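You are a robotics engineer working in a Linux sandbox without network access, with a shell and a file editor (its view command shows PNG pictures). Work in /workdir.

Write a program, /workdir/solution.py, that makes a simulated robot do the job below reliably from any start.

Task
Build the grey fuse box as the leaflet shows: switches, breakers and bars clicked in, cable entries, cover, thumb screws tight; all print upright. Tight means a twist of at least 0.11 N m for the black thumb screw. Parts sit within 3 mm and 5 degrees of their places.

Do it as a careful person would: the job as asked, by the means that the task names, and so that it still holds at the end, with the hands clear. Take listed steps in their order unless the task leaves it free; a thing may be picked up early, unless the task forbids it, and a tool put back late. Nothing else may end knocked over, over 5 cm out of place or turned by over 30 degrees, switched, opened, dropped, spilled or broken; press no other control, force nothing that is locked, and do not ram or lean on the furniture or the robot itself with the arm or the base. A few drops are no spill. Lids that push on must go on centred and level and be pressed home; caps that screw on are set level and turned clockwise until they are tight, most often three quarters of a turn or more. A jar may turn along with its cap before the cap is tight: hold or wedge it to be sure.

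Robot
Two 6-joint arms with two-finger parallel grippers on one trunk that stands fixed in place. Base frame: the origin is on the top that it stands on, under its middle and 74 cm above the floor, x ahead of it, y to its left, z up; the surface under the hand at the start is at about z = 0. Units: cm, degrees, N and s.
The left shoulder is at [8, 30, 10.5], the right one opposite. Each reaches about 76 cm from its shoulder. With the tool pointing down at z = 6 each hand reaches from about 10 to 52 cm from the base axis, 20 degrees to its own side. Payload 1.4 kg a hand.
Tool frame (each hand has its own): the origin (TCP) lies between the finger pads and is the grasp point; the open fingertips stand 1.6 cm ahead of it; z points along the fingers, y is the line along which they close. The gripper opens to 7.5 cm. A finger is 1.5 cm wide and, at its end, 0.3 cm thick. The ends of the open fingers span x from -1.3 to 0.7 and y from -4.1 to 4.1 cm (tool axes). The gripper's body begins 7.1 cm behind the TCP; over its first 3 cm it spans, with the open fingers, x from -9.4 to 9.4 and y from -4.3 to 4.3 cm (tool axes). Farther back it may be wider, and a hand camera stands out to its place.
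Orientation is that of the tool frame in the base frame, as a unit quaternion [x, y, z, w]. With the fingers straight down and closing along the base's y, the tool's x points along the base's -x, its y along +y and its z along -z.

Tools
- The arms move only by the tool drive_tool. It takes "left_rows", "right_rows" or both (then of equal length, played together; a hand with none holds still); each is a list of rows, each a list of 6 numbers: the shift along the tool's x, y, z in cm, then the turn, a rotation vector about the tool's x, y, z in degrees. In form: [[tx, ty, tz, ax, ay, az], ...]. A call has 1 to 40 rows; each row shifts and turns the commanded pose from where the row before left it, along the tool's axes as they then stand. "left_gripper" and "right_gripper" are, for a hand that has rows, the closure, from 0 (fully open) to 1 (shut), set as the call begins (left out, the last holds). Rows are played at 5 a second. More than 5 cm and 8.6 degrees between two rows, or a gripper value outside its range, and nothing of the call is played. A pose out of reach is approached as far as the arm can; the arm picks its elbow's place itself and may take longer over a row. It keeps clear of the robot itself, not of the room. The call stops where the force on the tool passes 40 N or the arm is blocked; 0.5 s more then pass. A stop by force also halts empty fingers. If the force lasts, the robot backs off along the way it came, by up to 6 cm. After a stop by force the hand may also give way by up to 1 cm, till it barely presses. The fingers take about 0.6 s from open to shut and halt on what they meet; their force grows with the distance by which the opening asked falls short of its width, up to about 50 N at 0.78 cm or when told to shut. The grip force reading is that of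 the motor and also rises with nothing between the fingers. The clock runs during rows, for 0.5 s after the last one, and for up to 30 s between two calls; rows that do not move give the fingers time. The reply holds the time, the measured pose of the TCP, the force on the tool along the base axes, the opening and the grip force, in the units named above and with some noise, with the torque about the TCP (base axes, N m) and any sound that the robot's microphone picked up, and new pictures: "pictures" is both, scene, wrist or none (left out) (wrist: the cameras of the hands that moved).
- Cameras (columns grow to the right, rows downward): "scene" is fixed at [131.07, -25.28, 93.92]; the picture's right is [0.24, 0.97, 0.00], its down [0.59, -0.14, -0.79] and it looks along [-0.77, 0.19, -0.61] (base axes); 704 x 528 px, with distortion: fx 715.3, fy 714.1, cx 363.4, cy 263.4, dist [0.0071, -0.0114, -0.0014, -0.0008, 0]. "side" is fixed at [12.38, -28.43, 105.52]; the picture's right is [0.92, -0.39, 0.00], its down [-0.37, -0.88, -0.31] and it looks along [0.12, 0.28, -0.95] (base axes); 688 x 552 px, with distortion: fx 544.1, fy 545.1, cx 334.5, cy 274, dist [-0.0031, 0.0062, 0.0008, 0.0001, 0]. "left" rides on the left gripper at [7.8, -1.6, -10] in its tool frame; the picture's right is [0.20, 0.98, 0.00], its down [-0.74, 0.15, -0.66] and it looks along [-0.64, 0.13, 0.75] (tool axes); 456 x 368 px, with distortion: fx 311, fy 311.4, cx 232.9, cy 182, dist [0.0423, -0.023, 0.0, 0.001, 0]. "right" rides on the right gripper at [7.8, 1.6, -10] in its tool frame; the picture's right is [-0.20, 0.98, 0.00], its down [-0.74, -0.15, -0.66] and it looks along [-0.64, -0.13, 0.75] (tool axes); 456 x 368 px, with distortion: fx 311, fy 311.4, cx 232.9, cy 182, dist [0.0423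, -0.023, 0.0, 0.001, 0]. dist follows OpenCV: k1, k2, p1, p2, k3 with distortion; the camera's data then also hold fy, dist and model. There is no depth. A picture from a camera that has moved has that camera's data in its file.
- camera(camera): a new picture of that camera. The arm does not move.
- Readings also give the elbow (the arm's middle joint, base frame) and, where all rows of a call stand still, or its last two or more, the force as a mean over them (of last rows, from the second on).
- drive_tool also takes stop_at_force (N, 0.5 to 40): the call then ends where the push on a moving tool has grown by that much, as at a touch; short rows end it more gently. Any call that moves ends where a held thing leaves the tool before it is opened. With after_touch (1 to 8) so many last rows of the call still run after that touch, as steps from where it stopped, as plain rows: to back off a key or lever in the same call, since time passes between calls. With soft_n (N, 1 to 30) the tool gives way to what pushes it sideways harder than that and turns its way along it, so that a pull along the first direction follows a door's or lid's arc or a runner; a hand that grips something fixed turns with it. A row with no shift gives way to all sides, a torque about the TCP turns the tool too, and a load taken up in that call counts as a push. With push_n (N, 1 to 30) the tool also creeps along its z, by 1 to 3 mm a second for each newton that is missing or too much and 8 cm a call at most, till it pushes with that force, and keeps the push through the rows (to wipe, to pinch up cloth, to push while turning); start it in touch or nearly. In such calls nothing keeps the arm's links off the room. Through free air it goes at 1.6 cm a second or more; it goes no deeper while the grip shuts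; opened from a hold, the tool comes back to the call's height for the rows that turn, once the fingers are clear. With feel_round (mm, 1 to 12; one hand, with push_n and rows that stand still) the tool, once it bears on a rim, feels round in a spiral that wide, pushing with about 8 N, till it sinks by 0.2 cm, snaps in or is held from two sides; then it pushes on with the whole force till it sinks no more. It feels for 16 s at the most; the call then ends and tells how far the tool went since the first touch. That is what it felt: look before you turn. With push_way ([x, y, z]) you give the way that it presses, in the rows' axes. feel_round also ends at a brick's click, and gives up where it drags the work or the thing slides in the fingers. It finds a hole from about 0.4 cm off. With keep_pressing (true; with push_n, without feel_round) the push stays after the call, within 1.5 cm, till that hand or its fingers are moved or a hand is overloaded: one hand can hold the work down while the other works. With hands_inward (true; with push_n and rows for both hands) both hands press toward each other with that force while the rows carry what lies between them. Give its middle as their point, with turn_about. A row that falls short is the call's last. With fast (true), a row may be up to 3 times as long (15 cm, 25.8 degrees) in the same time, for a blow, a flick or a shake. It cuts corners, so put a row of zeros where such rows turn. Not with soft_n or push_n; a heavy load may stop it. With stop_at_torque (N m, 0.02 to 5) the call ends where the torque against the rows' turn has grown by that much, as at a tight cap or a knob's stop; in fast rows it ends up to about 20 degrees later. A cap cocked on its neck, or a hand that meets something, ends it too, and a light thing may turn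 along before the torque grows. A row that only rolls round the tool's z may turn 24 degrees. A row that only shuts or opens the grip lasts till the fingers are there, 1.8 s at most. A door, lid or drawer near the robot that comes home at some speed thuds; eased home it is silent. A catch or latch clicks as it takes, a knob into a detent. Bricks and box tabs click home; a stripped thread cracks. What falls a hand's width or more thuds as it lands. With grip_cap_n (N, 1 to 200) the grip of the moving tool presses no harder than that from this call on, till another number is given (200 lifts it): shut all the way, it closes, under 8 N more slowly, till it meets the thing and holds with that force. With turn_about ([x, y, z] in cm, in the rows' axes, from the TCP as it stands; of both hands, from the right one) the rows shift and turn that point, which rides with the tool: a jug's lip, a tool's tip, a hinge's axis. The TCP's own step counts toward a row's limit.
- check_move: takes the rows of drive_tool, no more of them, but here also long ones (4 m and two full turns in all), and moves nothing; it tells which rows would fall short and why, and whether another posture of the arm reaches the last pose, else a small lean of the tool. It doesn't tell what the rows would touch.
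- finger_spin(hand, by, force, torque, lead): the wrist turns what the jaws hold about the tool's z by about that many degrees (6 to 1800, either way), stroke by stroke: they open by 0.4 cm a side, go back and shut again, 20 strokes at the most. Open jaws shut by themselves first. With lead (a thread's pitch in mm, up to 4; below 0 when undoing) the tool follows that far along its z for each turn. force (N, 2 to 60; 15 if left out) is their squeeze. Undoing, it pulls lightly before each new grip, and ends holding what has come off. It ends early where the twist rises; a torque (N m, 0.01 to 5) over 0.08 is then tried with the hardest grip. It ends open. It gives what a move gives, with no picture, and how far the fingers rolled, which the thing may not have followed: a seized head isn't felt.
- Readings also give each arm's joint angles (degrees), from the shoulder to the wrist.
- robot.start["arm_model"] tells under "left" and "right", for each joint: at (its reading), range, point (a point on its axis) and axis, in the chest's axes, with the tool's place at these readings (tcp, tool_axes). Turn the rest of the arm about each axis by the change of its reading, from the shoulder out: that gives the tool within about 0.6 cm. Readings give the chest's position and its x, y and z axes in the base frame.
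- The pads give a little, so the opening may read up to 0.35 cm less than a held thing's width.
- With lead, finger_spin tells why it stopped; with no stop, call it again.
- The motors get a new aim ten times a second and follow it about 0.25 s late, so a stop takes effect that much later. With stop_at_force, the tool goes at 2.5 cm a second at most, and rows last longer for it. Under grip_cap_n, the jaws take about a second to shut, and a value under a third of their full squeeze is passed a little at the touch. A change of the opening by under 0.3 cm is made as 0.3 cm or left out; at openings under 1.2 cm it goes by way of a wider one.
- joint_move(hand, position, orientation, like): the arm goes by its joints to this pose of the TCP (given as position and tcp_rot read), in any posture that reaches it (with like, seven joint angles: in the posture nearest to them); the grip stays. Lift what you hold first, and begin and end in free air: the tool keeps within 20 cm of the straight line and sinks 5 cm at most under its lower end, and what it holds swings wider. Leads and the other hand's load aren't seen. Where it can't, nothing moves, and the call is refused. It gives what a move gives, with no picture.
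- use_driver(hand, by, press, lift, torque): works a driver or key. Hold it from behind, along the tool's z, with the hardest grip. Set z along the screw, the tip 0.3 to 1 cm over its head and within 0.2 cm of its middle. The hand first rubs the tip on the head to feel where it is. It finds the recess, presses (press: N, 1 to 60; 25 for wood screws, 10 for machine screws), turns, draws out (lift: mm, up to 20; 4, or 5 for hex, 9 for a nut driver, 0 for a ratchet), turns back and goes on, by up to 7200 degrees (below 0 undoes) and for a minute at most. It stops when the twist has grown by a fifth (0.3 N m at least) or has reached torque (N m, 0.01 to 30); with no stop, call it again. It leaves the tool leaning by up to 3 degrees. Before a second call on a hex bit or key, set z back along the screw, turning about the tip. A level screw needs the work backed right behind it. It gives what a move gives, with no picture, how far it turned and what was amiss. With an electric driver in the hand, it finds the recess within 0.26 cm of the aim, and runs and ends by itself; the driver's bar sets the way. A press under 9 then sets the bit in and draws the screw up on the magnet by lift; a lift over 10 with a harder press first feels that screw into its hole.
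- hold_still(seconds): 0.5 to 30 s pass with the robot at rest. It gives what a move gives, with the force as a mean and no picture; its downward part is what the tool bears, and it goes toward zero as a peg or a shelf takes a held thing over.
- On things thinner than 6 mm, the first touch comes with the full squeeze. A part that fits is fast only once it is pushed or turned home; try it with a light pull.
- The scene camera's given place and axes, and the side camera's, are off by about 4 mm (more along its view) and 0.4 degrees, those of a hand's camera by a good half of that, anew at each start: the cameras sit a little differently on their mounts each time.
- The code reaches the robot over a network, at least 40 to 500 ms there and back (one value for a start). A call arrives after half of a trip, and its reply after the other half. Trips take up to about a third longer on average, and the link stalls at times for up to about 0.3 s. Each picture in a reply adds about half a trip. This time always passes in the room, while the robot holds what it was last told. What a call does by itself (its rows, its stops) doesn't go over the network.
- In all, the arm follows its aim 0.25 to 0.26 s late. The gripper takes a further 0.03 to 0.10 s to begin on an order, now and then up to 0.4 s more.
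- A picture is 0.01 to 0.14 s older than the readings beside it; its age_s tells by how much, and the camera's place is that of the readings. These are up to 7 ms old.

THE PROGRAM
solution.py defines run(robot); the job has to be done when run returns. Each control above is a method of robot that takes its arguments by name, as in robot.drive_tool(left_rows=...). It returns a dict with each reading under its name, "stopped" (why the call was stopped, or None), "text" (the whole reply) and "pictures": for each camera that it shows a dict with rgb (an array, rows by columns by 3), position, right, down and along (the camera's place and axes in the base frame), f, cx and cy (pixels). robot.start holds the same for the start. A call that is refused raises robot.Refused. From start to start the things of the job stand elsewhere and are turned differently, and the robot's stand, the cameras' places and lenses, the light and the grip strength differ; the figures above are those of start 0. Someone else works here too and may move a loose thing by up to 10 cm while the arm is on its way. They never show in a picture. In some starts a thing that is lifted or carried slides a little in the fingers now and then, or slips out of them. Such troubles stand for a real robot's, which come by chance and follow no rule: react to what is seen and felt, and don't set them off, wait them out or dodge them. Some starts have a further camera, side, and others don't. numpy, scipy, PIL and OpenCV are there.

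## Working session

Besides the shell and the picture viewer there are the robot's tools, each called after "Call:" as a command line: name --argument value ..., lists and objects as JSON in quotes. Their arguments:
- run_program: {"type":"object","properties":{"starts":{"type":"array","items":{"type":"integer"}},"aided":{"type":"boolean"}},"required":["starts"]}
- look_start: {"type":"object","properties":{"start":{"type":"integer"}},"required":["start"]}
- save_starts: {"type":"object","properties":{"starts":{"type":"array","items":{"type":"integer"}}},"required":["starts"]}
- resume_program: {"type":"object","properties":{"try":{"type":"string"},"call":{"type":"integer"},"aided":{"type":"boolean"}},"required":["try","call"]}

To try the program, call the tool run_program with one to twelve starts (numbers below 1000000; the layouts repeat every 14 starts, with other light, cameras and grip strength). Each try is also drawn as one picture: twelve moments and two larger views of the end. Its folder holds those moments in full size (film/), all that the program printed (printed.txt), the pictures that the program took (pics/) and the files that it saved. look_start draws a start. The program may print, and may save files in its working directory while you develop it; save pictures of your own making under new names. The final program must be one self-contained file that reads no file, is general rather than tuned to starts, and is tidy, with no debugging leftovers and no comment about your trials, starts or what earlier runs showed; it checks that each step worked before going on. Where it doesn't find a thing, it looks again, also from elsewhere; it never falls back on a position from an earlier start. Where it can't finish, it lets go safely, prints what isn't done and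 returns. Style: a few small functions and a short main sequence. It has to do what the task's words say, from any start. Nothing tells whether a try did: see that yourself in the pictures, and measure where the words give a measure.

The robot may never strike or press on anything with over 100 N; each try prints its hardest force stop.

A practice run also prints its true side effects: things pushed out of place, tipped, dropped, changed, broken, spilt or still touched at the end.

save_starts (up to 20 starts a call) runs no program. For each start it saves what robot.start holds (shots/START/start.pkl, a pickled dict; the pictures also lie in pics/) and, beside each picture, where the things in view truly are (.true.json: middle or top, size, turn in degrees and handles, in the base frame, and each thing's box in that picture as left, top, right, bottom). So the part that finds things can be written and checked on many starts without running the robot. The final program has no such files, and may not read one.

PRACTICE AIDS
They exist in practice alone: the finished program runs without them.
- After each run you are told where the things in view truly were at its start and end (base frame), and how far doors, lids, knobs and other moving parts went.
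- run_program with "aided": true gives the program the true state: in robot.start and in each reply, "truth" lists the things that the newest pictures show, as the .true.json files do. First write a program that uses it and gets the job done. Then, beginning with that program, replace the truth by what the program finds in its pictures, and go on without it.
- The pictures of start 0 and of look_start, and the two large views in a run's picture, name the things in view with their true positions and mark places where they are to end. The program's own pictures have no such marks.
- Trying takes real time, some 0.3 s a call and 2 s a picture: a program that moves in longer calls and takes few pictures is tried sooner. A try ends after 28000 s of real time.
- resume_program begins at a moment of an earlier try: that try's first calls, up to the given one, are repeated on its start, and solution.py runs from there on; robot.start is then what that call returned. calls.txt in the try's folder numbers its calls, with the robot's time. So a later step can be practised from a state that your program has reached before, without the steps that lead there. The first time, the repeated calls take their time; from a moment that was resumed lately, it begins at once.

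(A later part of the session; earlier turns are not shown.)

```bash
cd /workdir; cat src/f_arm.py src/g_bench.py
```

```text
# ---------------------------------------------------------------- arms

def between(start, goal, step=3.0, sweep=7.0):
    """Poses on the straight way from start (left out) to goal."""
    way, swing = goal[:3, 3] - start[:3, 3], angles(goal[:3, :3] @ start[:3, :3].T)
    count = int(max(norm(way) / step, norm(swing) / sweep)) + 1
    share = np.arange(1, count + 1) / count
    return pose(turn(swing, share) @ start[:3, :3], start[:3, 3] + share[:, None] * way)


HOME = {"left": np.array([20, -25, 105, 70, 0, 0]), "right": np.array([-20, -25, 105, 70, 0, 0])}


class Arm:
    """One arm with its gripper and camera. Its poses are true ones: the readings, corrected by calibration."""

    def __init__(self, robot, side):
        self.robot, self.side = robot, side
        self.offsets, self.shoulder, self.snapped = np.zeros(6), SHOULDER[side], False
        self.take(robot.start)
        self.first = self.reading
        picture = robot.start["pictures"][side]
        axes = Rotation.from_matrix(np.transpose([picture[key] for key in ("right", "down", "along")])).as_matrix()
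        self.mount = inv(self.read) @ pose(axes, picture["position"])
        view = View(picture, self)
        view.hand = hand_shape(self.width), self.read
        (fingers,), _ = fit([view], view.hand, [], (0.3,) * 3 + (0.1,) * 3, (30, 20, 12, 8, 5, 3, 2))
        self.mount = inv(fingers) @ view.camera

    def take(self, reply):
        self.reply, self.snapped = reply, self.snapped or "snap" in reply["text"]
        self.read = pose(Rotation.from_quat(reply[self.side + "_tcp_rot"]).as_matrix(), reply[self.side + "_position"])
        self.reading = joints(SHOULDER[self.side], self.read)
        self.width = round(reply[self.side + "_gripper_width"], 1)
        self.force = np.array(reply[self.side + "_ft_force"])

    def adjust(self, errors):
        """Takes on six joint offsets, and the shift of the tool from its reading at the start."""
        self.offsets = errors[:6]
        swing = forward(np.zeros(3), self.first + self.offsets) - forward(np.zeros(3), self.first)
        self.shoulder = SHOULDER[self.side] + errors[6:] - swing[:3, 3]

    @property
    def q(self):
        return self.reading + self.offsets

    @property
    def tool(self):
        return forward(self.shoulder, self.q)

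    def rows(self, path, limits=(4.9, 8.5)):
        aims = [self.read] + [forward(SHOULDER[self.side], joints(self.shoulder, at) - self.offsets) for at in path]
        aims = [self.read] + [aim for a, b in zip(aims, aims[1:]) for aim in between(a, b, *limits)]
        return [twist(inv(a) @ b).tolist() for a, b in zip(aims, aims[1:])]

    def may_take(self, postures):
        """Whether the robot finds some postures clear of its own body."""
        way = np.r_[np.linspace(self.q, HOME[self.side], 4)[1:], np.linspace(HOME[self.side], raised(self, postures[0], 6), 5)[1:], postures]
        rows = self.rows(forward(self.shoulder, way), (400, 400))
        return "robot's body" not in self.robot.check_move(**{self.side + "_rows": rows})["text"]

    def play(self, path, opening=None, rest=0, **options):
        """Moves the tool through a list of poses, starting from where it is."""
        rows = self.rows(path) + [[0.0] * 6] * rest
        if opening is not None:
            options[self.side + "_gripper"] = float(np.clip(1 - opening / OPENING, 0, 1))
        for first in range(0, len(rows), 40):
            self.take(self.robot.drive_tool(**{self.side + "_rows": rows[first:first + 40]}, **options))
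            if "left the tool" in self.reply["text"]:
                raise Trouble("a part slipped from the fingers")
            if self.reply["stopped"]:
                break
        return self.reply

    def line(self, goal, step=3.0, **options):
        return self.play(between(self.tool, goal, step), **options)

    def nudge(self, aim):
        """One step toward a pose; gives how far the joints have fallen behind since the strain was last cleared."""
        if "would meet" in self.play([aim])["text"]:
            raise Trouble("the hand is too near the robot's body")
        self.strain += joints(self.shoulder, aim) - self.q
        return norm((forward(self.shoulder, self.q - self.strain) - self.tool)[:3, 3])

    def ease(self):
        self.line(forward(self.shoulder, self.q - self.strain))

    def steer(self, goal, within=0.12, give=1.1, step=0.8):
        """Goes to a pose in short steps, each from where the tool has got to; tells whether the way was free.

        Where the joints fall ever farther behind, something is in the way: touch keeps that pose, and the arm eases off."""
        goal, self.strain = forward(self.shoulder, posture(self, goal)), np.zeros(6)
        for _ in range(len(between(self.tool, goal, step)) + 3):
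            behind = self.nudge(between(self.tool, goal, step)[0])
            self.touch, miss = self.tool, twist(inv(goal) @ self.tool)
            if norm(miss[:3]) < within and norm(miss[3:]) < 8 * within:
                break
            if behind > give:
                self.ease()
                return False
        return True

    def push(self, point, force):
        """Presses straight down at a point, then eases off. Each joint is strained by its own share, so the hand does not tilt."""
        levers = (carry(forward(self.shoulder, self.q + 0.01 * np.eye(6)), carry(inv(self.tool), point)) - point) / np.radians(0.01)
        strain = np.linspace(0, 1.6 * force + 6, 16)[1:, None] * (levers @ -Z) / STIFFNESS
        return self.play(forward(self.shoulder, self.offsets + np.clip(self.reading + strain, JOINT_MIN, JOINT_MAX)), stop_at_force=force)

    def grip(self, opening, force=200):
        return self.play([], opening, rest=3, grip_cap_n=force)

    def travel(self, goal, relief, load=NO_LOAD, opening=None):
        """Goes to a posture. Fingers that are to narrow do so at the start, fingers that are to open wait for the end."""
        width = self.width if opening is None else min(round(opening, 1), self.width)
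        try:
            way = route(self, self.q, goal, relief, width, load)
        except Trouble:
            way = np.concatenate([route(self, *leg, relief, width, load) for leg in ((self.q, HOME[self.side]), (HOME[self.side], goal))])
        if self.play(forward(self.shoulder, way), opening if width < self.width else None)["stopped"]:
            raise Trouble(f"the {self.side} arm was stopped: {self.reply['stopped']}")
        if opening is not None and opening > self.width + 0.15:
            self.grip(opening)

    def look(self):
        reply = self.robot.camera(camera=self.side)
        self.snapped |= "snap" in reply["text"]
        return View(reply["pictures"][self.side], self)


# ---------------------------------------------------------------- what lies on the bench

ARM_ERRORS = np.repeat((0.6, 3, 0.25), 3)
NUDGES = pose(place=0.5 * np.r_[[0 * Z], np.eye(3), -np.eye(3)])


class Part:
    def __init__(self, kind, colour, place, score=0.0):
        self.kind, self.colour, self.pose, self.score, self.failures = kind, colour, place, score, 0

    @property
    def item(self):
        return self.kind.shapes[self.colour], self.pose

    @property
    def centre(self):
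        return carry(self.pose, self.kind.shape.centre)

    def level(self):
        """Stands the part flat on the board."""
        self.pose = pose(turn(Z, angles(self.pose[:3, :3])[2]), (*self.pose[:2, 3], BOARD_TOP))

    def drop(self, relief):
        """Lets the part come down on what lies under it."""
        self.pose = shift(z=-max(relief.gap(carry(self.pose, self.kind.shape.points)), -0.8)) @ self.pose


def overlap(item, other):
    """The share of an item's core that lies inside another item."""
    core = (item[0].points[::5] + item[0].centre) / 2
    return (other[0].distance(carry(inv(other[1]) @ item[1], core)) < 0).mean()


def identify(views, kind, place, others, spread=(1.5, 1.5, 0.35, 6, 6, 10)):
    """Fits a part from a first guess, and picks the colour and the way round that suit the pictures best."""
    first = np.clip((0.1 * kind.shape.radius + 0.4 * len(views) - 0.2) * views[-1].focal[0] / views[-1].depth(place[:3, 3]), 5, 16).round()
    places, edges = fit(views, (kind.shape, place), others, spread, (first, 0.5 * first + 2, 4, 3, 2))
    choices = [Part(kind, next(iter(kind.shapes)), places[-1])]
    for flip in kind.flips * (edges > 0.3):
        agreement, colour = max((hue_agreement(views, shape, places @ flip, others), colour) for colour, shape in kind.shapes.items())
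        fitted, edges = fit(views, (kind.shapes[colour], places[-1] @ flip), others, spread, (6, 4, 2))
        choices.append(Part(kind, colour, fitted[-1], edges * agreement))
    return max(choices, key=lambda part: part.score)


def patches(evidence, size, least):
    """Pixels amid the patches of about this radius, the densest first."""
    density = cv2.blur(cv2.blur(np.float32(evidence > 0), (int(size) + 1,) * 2), (int(size / 2) + 1,) * 2)
    while density.max() > least:
        pixel = np.array(cv2.minMaxLoc(density)[3])
        cv2.circle(density, pixel, int(1.3 * size), 0, -1)
        yield pixel


def silhouette_matches(view, evidence, pixel, solids, places):
    """How well the solids cover a patch and no more in each of many poses, with the best shift in pixels for each."""
    outlines = [view.pixels(carry(places, corners)) - pixel for corners in solids]
    zoom = 14 / max(np.abs(spots).max() for spots in outlines)
    window = cv2.warpAffine(evidence, np.c_[3 * zoom * np.eye(2), 76 - 3 * zoom * pixel], (153, 153))
    windows = np.lib.stride_tricks.sliding_window_view(cv2.resize(window, (51, 51), interpolation=cv2.INTER_AREA), (33, 33))
    kernels = []
    for index in range(len(places)):
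        mask = painted([49 + 3 * zoom * spots[index] for spots in outlines], (99, 99)).astype(np.float32)
        ring = cv2.dilate(mask, np.ones((11, 11))) - mask
        kernels.append(cv2.resize(6 * mask / mask.sum() - 3 * ring / ring.sum(), (33, 33), interpolation=cv2.INTER_AREA))
    scores = np.reshape(kernels, (len(places), -1)) @ windows.reshape(19 * 19, -1).T
    return scores.max(1), (np.transpose(divmod(scores.argmax(1), 19))[:, ::-1] - 9) / zoom


def guesses(view, kind, hue, known, ground):
    """For each patch of one hue: how well a part of this kind would explain it, and the likeliest poses."""
    solids = next(found for shape in kind.shapes.values() if (found := [c for c, colour in shape.solids if hue_of(colour) == hue]))
    mark = (np.concatenate(solids).min(0) + np.concatenate(solids).max(0)) / 2
    radius = norm(np.concatenate(solids) - mark).max()
    evidence = np.float32(np.where(view.hue == hue, 1, -1) * (1 - cv2.dilate(view.silhouette(known + [view.hand]), np.ones((5, 5)))))
    attitudes = (turn(Z, np.arange(0, 360, 10 if radius < 9 else 5))[:, None] @ kind.signs[hue]).reshape(-1, 3, 3)
    above = -carry(pose(attitudes), kind.shape.corners - mark)[..., 2].min(1, keepdims=True)

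    def placed(pixels):
        spots = view.at_height(pixels, above + BOARD_TOP)
        return pose(attitudes, view.at_height(pixels, above + ground(spots)[:, None])) @ pose(place=-mark)

    least_density, least_match = (0.04, -0.15) if hue > Hue.DARK else (0.12, 0.3)
    for pixel in patches(evidence, radius * view.focal[0] / max(view.eye[2] - 4, 8), least_density):
        spot = view.at_height(pixel, 3)
        if (np.abs(spot[:2] - (31, 2)) < (28, 45)).all() and norm(spot - view.eye) < 42:
            scores, shifts = silhouette_matches(view, evidence, pixel, solids, placed(pixel))
            if scores.max() > least_match:
                pixel = pixel + shifts[scores.argmax()]
                scores, shifts = silhouette_matches(view, evidence, pixel, solids, placed(pixel))
                places, best = placed(pixel + shifts), []
                for index in np.argsort(-scores)[:110 if kind is SCREW else 40]:
                    if len(best) < 5 and all(norm(angles(attitudes[other].T @ attitudes[index] @ kind.twins[:, :3, :3])).min() > 25 for other in best):
                        best.append(index)
                yield SimpleNamespace(match=scores.max(), view=view, kind=kind, places=places[best], spot=carry(places[best[0]], kind.shape.centre))


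def box_guesses(view):
    """Poses of the box that would explain a blue and a green patch as its two sockets."""
    def middles(mask):
        outlines, _ = cv2.findContours(cv2.dilate(np.uint8(mask), np.ones((3, 3))), cv2.RETR_EXTERNAL, cv2.CHAIN_APPROX_SIMPLE)
        frames = [cv2.minAreaRect(np.float32(view.at_height(spots[:, 0], 2)[:, :2])) for spots in outlines]
        return [np.r_[middle, BOARD_TOP] for middle, size, _ in frames if 4 < max(size) < 10]

    for blue, green in itertools.product(middles(view.tone[..., 1] < -0.15), middles((view.tone[..., 2] > 0.22) & (view.tone[..., 1] < 0.4))):
        if abs(norm(green - blue) - (SOCKETS[GREEN] - SOCKETS[BLUE])) < 2:
            yaw = np.degrees(np.arctan2(*(green - blue)[1::-1]))
            yield pose(turn(Z, yaw), (blue + green) / 2) @ shift(-np.mean(list(SOCKETS.values())), -6.7)


def solve_offsets(arms, sightings):
    """Sets the joint offsets that make the sightings of the box agree best; gives the box's pose."""
    seen = {arm: [(view.reading, inv(view.tool) @ place) for view, place in sightings if view.arm is arm] for arm in arms}
    if not all(seen.values()):
        raise Trouble("the fuse box is not in sight")

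    def misses(x):
        out = []
        for arm, errors in zip(arms, x[3:].reshape(-1, 9)):
            arm.adjust(errors)
            readings, places = map(np.array, zip(*seen[arm]))
            error = twist(inv(box(x)) @ forward(arm.shoulder, readings + arm.offsets) @ places)
            out += [(error / np.repeat((0.12, 0.25), 3)).ravel(), errors / ARM_ERRORS]
        return np.concatenate(out)

    def box(x):
        return pose(turn(Z, x[2]), (x[0], x[1], BOARD_TOP))

    best = max(sightings, key=lambda pair: pair[0].shows((BOX.shape, pair[1])))[1]
    x = least_squares(misses, np.r_[best[:2, 3], angles(best[:3, :3])[2], np.zeros(18)], loss="soft_l1").x
    misses(x)
    if np.abs(x[3:].reshape(-1, 9) / ARM_ERRORS).max() > 5:
        raise Trouble("the sightings of the fuse box disagree")
    return box(x)


def calibrate(arms, views):
    """Finds the box and calibrates the arms on all the views that show it."""
    def sightings(starts, spread):
        fits = [(view, identify([view], BOX, place, [], spread)) for view, place in starts if view.shows((BOX.shape, place)) > 0.3]
        return [(view, part.pose) for view, part in fits if part.score > 0.42]

    starts = [(view, place) for view in views for place in box_guesses(view)]
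    for spread in ((3, 3, 3, 6, 6, 6), (1, 1, 1, 2, 2, 2)):
        box = solve_offsets(arms, sightings(starts, spread))
        for view in views:
            view.aim()
        starts = [(view, box) for view in views]
    return box


def far_wall(views, box):
    """Heights for what stands behind the board, such as the leaflet: it is wherever no bare wood was seen."""
    spots = np.dstack([np.moveaxis(np.indices(Relief.SIZE), 0, -1) * Relief.CELL + Relief.CORNER, np.zeros(Relief.SIZE)])
    free = (carry(inv(box), spots)[..., 1] < 14) | (np.abs(spots[..., 1]) > 38)
    for view in views:
        wood = cv2.erode(np.uint8((view.hue == Hue.WOOD) & (view.fingers == 0)), np.ones((7, 7)))
        free |= cv2.remap(wood, np.float32(view.pixels(spots)), None, cv2.INTER_NEAREST) > 0
    wall = cv2.morphologyEx(np.uint8(~free), cv2.MORPH_OPEN, cv2.getStructuringElement(cv2.MORPH_ELLIPSE, (45, 45)))
    return np.minimum(4 * Relief.CELL * cv2.distanceTransform(wall, cv2.DIST_L2, 3), 27)


class Bench:
    """The box with what is mounted in it, and the loose parts as they were last seen."""

    def __init__(self, box, views):
        self.box, self.parts, self.mounted = Part(BOX, GREY, box), [], []
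        self.ground = Relief([(BOARD, box)])
        self.surroundings = np.maximum(self.ground.height, far_wall(views, box))

    def relief(self, without=None):
        return Relief(self.items(without), self.surroundings)

    def items(self, without=None):
        return [(STAND, pose())] + [part.item for part in [self.box] + self.parts if part is not without]

    def missing(self, kind):
        return kind.count - sum(part.kind is kind for part in self.parts + self.mounted)

    def join(self, part, seat):
        """Makes a part one with the box."""
        self.parts.remove(part)
        self.mounted.append(part)
        solids = self.box.kind.shape.solids + [(carry(seat, corners), colour) for corners, colour in part.item[0].solids]
        self.box.kind = Kind(BOX.name, 1, {GREY: solids}, spacing=0.5)

    def has_room(self, kind, place):
        """Whether a part of this kind is missing, and would not lie inside another here."""
        return self.missing(kind) > 0 and not any(overlap((kind.shape, place), item) > 0.1 for item in self.items())

    def hover(self, part, relief):
        """How far a part would float above whatever can bear it; negative if it would sink into the ground."""
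        points = carry(part.pose, part.kind.shape.points)
        inner = points + (part.centre - points) * (0.15, 0.15, 0)
        sunk, borne = ((inner[:, 2] - below.under(inner)).min() for below in (self.ground, relief))
        return sunk if sunk < 0 else max(0, min(self.ground.gap(points), borne))

    def judge(self, views, kind, places, without=None, **options):
        """Parts fitted from some guesses, the likeliest first; one that would hover in the air is less likely."""
        others, relief = self.items(without), self.relief(without)
        found = [identify(views, kind, place, others, **options) for place in places]
        for part in found:
            part.score *= np.exp(-max(0, abs(self.hover(part, relief) + 0.4) - 0.7) ** 2 / 0.7)
        return sorted(found, key=lambda part: -part.score)

    def confirm(self, views, view, kind, places):
        """The best of some guesses at a part, judged in the view they come from and in the best other one."""
        tries = self.judge([view], kind, places)
        best, good = tries[0], [part.pose for part in tries if part.score > max(0.3, 0.7 * tries[0].score)]
        best.score *= 0.75 * min(1, view.shows(best.item) + 0.2)
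        witness = max((other for other in views if other is not view), default=None, key=lambda other: other.shows(best.item) - norm(other.eye - best.centre) / 60)
        if witness and witness.shows(best.item) + view.shows(best.item) > 1.2:
            best = max([best] + self.judge([witness, view], kind, good), key=lambda part: part.score)
        return best

    def review(self, views, part):
        """The likeliest account of a part in close views: where it was, a little beside that, or lying in another way."""
        kind, spread = part.kind, (1, 1, 0.4, 6, 6, 10)
        best, = self.judge(views, kind, [part.pose], part, spread=spread)
        if best.score < 0.75:
            starts = list(NUDGES @ part.pose)
            for view, hue in itertools.product(views, kind.signs):
                for lead in guesses(view, kind, hue, self.items(part), self.relief(part).under):
                    starts += list(lead.places) * int(norm(lead.spot - part.centre) < 2 + kind.shape.radius / 2)
            best = self.judge(views, kind, starts, part, spread=spread)[0]
        return best

    def gone(self, views):
        """The loose parts that should show plainly in the views, and do not."""
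        def absent(view, part):
            votes = (view.hue_votes((part.item[0], place), self.items(part)).sum(1) for place in NUDGES @ part.pose)
            return all(good < 0.25 * total - 25 for good, total in votes)

        clear = {part: [view for view in views if view.shows(part.item) > 0.9 and norm(view.eye - part.centre) < 36] for part in self.parts}
        return [part for part in self.parts if clear[part] and all(absent(view, part) for view in clear[part])]

    def search(self, views):
        """Adds the missing parts that the views show: clear cases at once, doubtful ones at the end."""
        doubtful, ground = [], self.relief() if self.mounted else self.ground
        for hue, *kinds in SIGNS:
            leads = [lead for kind in kinds if self.missing(kind) for view in views for lead in guesses(view, kind, hue, self.items(), ground.under)]
            leads.sort(key=lambda lead: 0.2 * (abs(lead.spot[1] - self.box.pose[1, 3]) > 38) + (lead.spot[2] > 12) - lead.match)
            for _ in range(20):
                leads = [lead for lead in leads if self.has_room(lead.kind, lead.places[0])]
                here = [lead for lead in leads if norm((lead.spot - leads[0].spot)[:2]) < 2.2]
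                leads = [lead for lead in leads if norm((lead.spot - leads[0].spot)[:2]) >= 2.2]
                found = [part for kind in kinds for part in self.follow_up(views, [lead for lead in here if lead.kind is kind])]
                self.admit(found, 0.55)
                doubtful += found
        self.admit(doubtful, 0.3)

    def follow_up(self, views, leads):
        for least, lead in zip((-1, 0.15, 1), leads):
            part = self.confirm(views, lead.view, lead.kind, lead.places)
            DEBUG.append((lead.view, part, lead.match))
            yield part
            if not least < part.score < 0.55:
                break

    def admit(self, parts, least):
        for part in sorted(parts, key=lambda part: -part.score):
            if part.score > least and part not in self.parts and self.has_room(part.kind, part.pose):
                self.parts.append(part)

DEBUG = []
SIGNS = ((Hue.PALE, COVER), (Hue.RED, SWITCH), (Hue.YELLOW, BREAKER), (Hue.BLUE, BREAKER), (Hue.DARK, SWITCH), (Hue.PALE, SWITCH, BREAKER),
         (Hue.GREEN, BARS[GREEN]), (Hue.BLUE, BARS[BLUE]), (Hue.DARK, ENTRY, SCREW))
```

```bash
cd /workdir; cat src/h_plan.py src/j_main.py
```

```text
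# ---------------------------------------------------------------- planning grips

PAD = np.array([(x, 0, z) for z in np.arange(1.5, -0.6, -0.2) for x in np.arange(0.5, -1.3, -0.2) if x > z - 2.2])
BACK_OFF = 4.5


@functools.cache
def grips(kind):
    """The ways to pinch a part: tool poses in its frame, their widths, and how poor a hold each is."""
    found = []
    for axis, face in kind.faces:
        middle, size, flat = face.mean(0), np.ptp(face, axis=0), np.arange(3) != axis
        fingers = np.concatenate([skin(corners, 0.3) for corners, _ in hand_shape(size[axis] + 0.3).solids[1:]])
        fingers = fingers[fingers[:, 2] > -3]
        for spin, roll in itertools.product(range(0, 360, 10), (0, 180)):
            square = pose(np.roll(np.eye(3), axis - 1, 0) @ turn(Y, spin) @ turn(Z, roll), middle)
            for aside, back in itertools.product((-0.3, 0.1, 0.5), (0.2, 0.7, 1.2, 1.45)):
                frame = square @ shift(aside, 0, -back)
                pad = (carry(frame, PAD) - middle)[:, flat]
                pad = pad[(np.abs(pad) < size[flat] / 2).all(1)]
                if len(pad) >= 12 and kind.shape.distance(carry(frame, fingers)).min() > 0.1:
                    found.append((frame, size[axis], 25 / len(pad) + 0.5 * norm(pad.mean(0))))
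    return tuple(map(np.array, zip(*found)))


def resting(kind, attitudes, spots):
    """Poses in which a part stands on the ground with its middle over the spots."""
    corners = carry(pose(attitudes), kind.shape.corners - kind.shape.centre)
    return pose(attitudes, spots - corners[..., 2].min(-1)[..., None] * Z) @ pose(place=-kind.shape.centre)


def parks(bench, relief, kind):
    """Poses in which a part can be put down on level, free ground."""
    x, y = np.indices(Relief.SIZE) * Relief.CELL + Relief.CORNER[:, None, None]
    free = (relief.height < bench.ground.height + 0.1) & (x > 11) & (x < 52) & (np.abs(y - bench.box.pose[1, 3]) < 37)
    space = Relief.CELL * sum(cv2.distanceTransform(np.uint8(free & (np.abs(relief.height - level) < 0.1)), cv2.DIST_L2, 5) for level in (0, BOARD_TOP))
    attitudes = (turn(Z, np.arange(0, 360, 30 if len(kind.twins) != 2 else 20))[:, None] @ kind.rests).reshape(-1, 3, 3)
    attitudes = attitudes[:len(attitudes) // 2] if len(kind.twins) == 2 else attitudes
    places, unused = [], np.minimum(space, kind.shape.radius + 2) - norm(np.dstack([x, y]) - np.random.uniform((20, -30), (45, 40))) / 50
    while unused.max() > 2:
        cell = np.unravel_index(unused.argmax(), Relief.SIZE)
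        unused[norm(np.dstack([x - x[cell], y - y[cell]])) < 7] = 0
        poses = resting(kind, attitudes, np.array([x[cell], y[cell], relief.height[cell]]))
        cells = Relief.cells(carry(poses, kind.shape.points[::3]))
        places += list(poses[space[cells[..., 0], cells[..., 1]].min(1) > 1])
    return places


def holds(arm, relief, tools, widths, lift=Z, sight=(-6, 90)):
    """Which of some tool poses an arm could take, how awkward each is, and a first idea of the play it has."""
    steep, (least, most) = -tools[:, 2, :3] @ arm.mount[:3, 2], np.sin(np.radians(sight))
    chosen = np.flatnonzero((tools[:, 2, 2] < -0.4) & (np.abs(tools[:, 2, 1]) < 0.45) & (steep > least) & (steep <= most))
    tools = tools[chosen]
    q = joints(arm.shoulder, np.array([tools, tools @ shift(z=-1.5), pose(place=lift) @ tools]))
    spare = slack(q - arm.offsets).min(0) * ~folds_up(arm, q[0]) - 2
    chosen, tools, spare = chosen[spare > 0], tools[spare > 0], spare[spare > 0]
    play = np.zeros(len(chosen))
    for width in np.unique(widths[chosen]):
        play[widths[chosen] == width] = relief.room(carry(tools[widths[chosen] == width], hand_cloud(arm.side, round(width + 0.5, 1), 9)))
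    cost = 6 / (spare + 2) + 3 * (1 + tools[:, 2, 2]) + 3 * np.abs(tools[:, 2, 1]) + 1.5 * (1 - steep[chosen])
    return chosen[play > 0], cost[play > 0], np.minimum(play[play > 0], 0.4)


def finger_room(arm, relief, item, tool, width):
    """The play that the hand has on its way to a grip and in it, and the opening that gives the most."""
    q = np.array([posture(arm, tool @ shift(z=-back)) for back in (0, 2, BACK_OFF)])

    def play(opening):
        clouds = arm_cloud(arm, q, opening)
        return min(relief.room(clouds).min(), 2 * item[0].distance(carry(inv(item[1]), clouds[0])).min(), (opening - width) / 2)

    best, opening = max((play(opening), opening) for opening in np.minimum(width + np.array([0.5, 1.2, 2.2]), OPENING).round(1))
    best = min(best, relief.room(arm_cloud(arm, q[0], round(width - 0.2, 1))))
    return best if best > 0 and arm.may_take([q[2], q[0], posture(arm, tool @ shift(z=0.7))]) else 0, opening


def plan(bench, arms, part, seats, failed, holder=None):
    """The cheapest chain of grips that takes a part to a seat, by way of places to put it down.

    Places and grips are the nodes of a graph, whose links are checked closely only once they lie on the best path.
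    The first grip may be askew: the part then rights itself between the closing fingers.
    Tool poses like those that have failed are shunned."""
    kind, relief = part.kind, bench.relief(part)
    frames, widths, poorness = grips(kind)
    starts = [(place, skew) for place in part.pose @ kind.twins for skew in range(-30, 31, 10) if not holder]
    if holder:
        frames, widths, poorness = np.r_[frames, [inv(part.pose) @ holder.tool]], np.r_[widths, holder.width + 0.2], np.r_[poorness, 1]
    places, links = [(seat, 0) for seat in seats] + starts + [(park, 0) for park in parks(bench, relief, kind)], []

    def tools(at, grip=slice(None)):
        return places[at][0] @ frames[grip] @ (pose(turn(X, places[at][1]), Z) @ shift(z=-1))

    for (at, (place, skew)), (side, arm) in itertools.product(enumerate(places), enumerate(arms)):
        chosen, cost, play = holds(arm, relief, tools(at), widths, *(place[:3, :3] @ kind.way_in, kind.sight) * (at < len(seats)))
        for tool in failed:
            unlike = twist(inv(tool) @ tools(at, chosen)) / np.repeat((2, 25), 3) if len(chosen) else np.zeros((0, 6))
            cost += 4 * np.exp(-norm(unlike) ** 2)
        links.append([at + 0 * chosen, len(places) + side * len(frames) + chosen, cost + poorness[chosen] + (skew / 8) ** 2, play])
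    at, node, cost, play = map(np.concatenate, zip(*links))
    sources = [len(places) + (arms.index(holder) + 1) * len(frames) - 1] if holder else len(seats) + np.arange(len(starts))
    checked = {}
    while True:
        weights = 1 + (cost + 0.3 / (play + 1e-9)) * np.where(at < len(seats), 2, 1)
        graph = coo_matrix((weights, (at, node)), (len(places) + len(arms) * len(frames),) * 2)
        total, onward, _ = csgraph.dijkstra(graph, False, range(len(seats)), True, limit=1e3, min_only=True)
        path = [min(sources, key=total.__getitem__)]
        if total[path[0]] == np.inf:
            raise Trouble(f"no way to take the {kind.name} to its place")
        while path[-1] >= len(seats):
            path.append(onward[path[-1]])
        chain = [np.flatnonzero((at == min(ends)) & (node == max(ends)))[0] for ends in zip(path, path[1:])]
        if checked.keys() >= set(chain):
            DEBUG.append((len(places), len(at), len(checked), total[path[0]]))
            DEBUG.append([checked[link] for link in chain])
            return checked[chain[0]]
        for link in set(chain) - checked.keys():
            side, grip = divmod(node[link] - len(places), len(frames))
            hold = checked[link] = SimpleNamespace(arm=arms[side], place=places[at[link]][0], tool=tools(at[link], grip), grip=frames[grip],
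                                                   width=widths[grip], seat=at[link] < len(seats), skew=places[at[link]][1])
            play[link], hold.opening = finger_room(hold.arm, relief, (kind.shape, hold.place), hold.tool, hold.width)
            hold.play = play[link]


# ---------------------------------------------------------------- thumb screws and the whole job

STROKE_STEP, HEAD_OPENING = 8.0, 3.8
THREAD, THREAD_TURN = 0.55, 2200  # a screw's way down, and the turn that it takes
SNUG, TIGHT = 0.12, 0.25  # N m


def stroke(arm, relief, spot):
    """Tool poses for the longest clockwise turn of the fingers' pads about an upright axis; the hand leans where that helps."""
    runs = []
    for lean in range(-18, 19, 6):
        tools = pose(turn(Z, np.arange(0, -720, -STROKE_STEP)) @ turn(X, 180) @ turn(Y, lean), spot) @ shift(z=-1)
        q = joints(arm.shoulder, tools)
        fine = (slack(q - arm.offsets) > 5) & (relief.room(arm_cloud(arm, q, HEAD_OPENING)) > 0.1) & ~folds_up(arm, q)
        run = max((tools[first:first + np.argmin(np.r_[fine[first:first + 26], False])] for first in range(len(tools) // 2)), key=len)
        runs.append((len(run) - 0.5 * abs(lean), arm, run))
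    return max(runs, key=lambda run: run[0])


class Builder(Fitter):
    """turned is the angle by which the screw in hand has been run down."""
    turned = 0

    def turn_head(self, arm, way, firm):
        """One stroke on a screw's head, and the way back; gives the angle turned, and whether the twist stopped it."""
        arm.steer(way[0])
        arm.grip(0, 200 if firm else 10)
        if not 2.0 < arm.width < 2.7:
            raise Trouble("the screw's head is not between the fingers")
        start = arm.tool
        path = np.concatenate([between(a, b, sweep=STROKE_STEP / 2 + 0.5) for a, b in zip(way[:8], way[1:])]) if firm else way[1:]
        stopped = arm.play(path, stop_at_torque=TIGHT if firm else SNUG)["stopped"]
        angle = (30 - angles(arm.tool[:3, :3] @ start[:3, :3].T)[2]) % 360 - 30
        print("   stroke", firm, round(angle, 1), arm.reply[arm.side + "_torque"], bool(stopped))
        arm.grip(HEAD_OPENING)
        arm.play(way[max(0, int(angle / STROKE_STEP)):0:-1])
        return angle, bool(stopped)

    def tighten(self, part, seat):
        """Runs a screw that stands in its post down with a light grip, and turns it tight with a firm one.

        A stall counts as tight only once the screw has had about the turns that its thread takes."""
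        box = self.bench.box
        spot, relief = carry(box.pose @ seat, 1.95 * Z), self.bench.relief(part)
        _, arm, way = max((stroke(arm, relief, spot) for arm in self.arms), key=lambda run: run[0])
        if len(way) < 3:
            raise Trouble("no room to turn the screw")
        print("   strokes of", len(way), arm.side, way[0][2, 2])
        self.move(arm, posture(arm, shift(z=4) @ way[0]), self.bench.relief(), opening=HEAD_OPENING)
        self.follow_box(arm.look())
        way, firm, stalls = pose(place=carry(box.pose @ seat, 1.95 * Z) - spot) @ way, False, 0
        try:
            arm.steer(shift(z=2) @ way[0])
            while stalls < 12:
                angle, stopped = self.turn_head(arm, way, firm)
                self.turned += angle
                if firm and stopped and angle < np.interp(self.turned / THREAD_TURN, (0.7, 0.75, 0.95), (-30, 3.5, 7)):
                    print("   tight", self.turned)
                    return
                if self.turned > 1.6 * THREAD_TURN:
                    self.turned = 0
                    break
                firm, stalls = stopped, (stalls + 1) * (angle < 10)
            raise Trouble("the screw does not run down")
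        finally:
            self.let_go(arm, HEAD_OPENING)

    def build(self, kind, colour, seat):
        """Takes one part to its seat, putting it down and gripping it anew as often as need be."""
        tried, self.turned = [], 0
        for _ in range(25):
            try:
                self.find_box()
                part = self.find(kind, colour, (self.bench.box.pose @ seat)[:3, 3])
                if kind is SCREW and (self.turned > 500 or self.sits(part, seat)) or self.advance(part, seat, tried):
                    if kind is SCREW:
                        self.tighten(part, seat)
                    return self.bench.join(part, seat @ shift(z=-THREAD * (kind is SCREW)))
            except self.mishaps as trouble:
                print("Trouble:", trouble)
        raise Trouble(f"the {kind.name} could not be mounted")

    def rest(self):
        for arm in self.arms:
            with contextlib.suppress(*self.mishaps):
                arm.travel(HOME[arm.side], self.bench.relief())


def run(robot):
    builder, left = Builder(robot), list(STEPS)
    try:
        builder.explore()
        while left:
            builder.build(*left[0])
            del left[0]
    except builder.mishaps as trouble:
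        print(f"Gave up: {trouble}. Not done: {', '.join(kind.name for kind, *_ in left)}.")
    if builder.bench:
        builder.rest()
```

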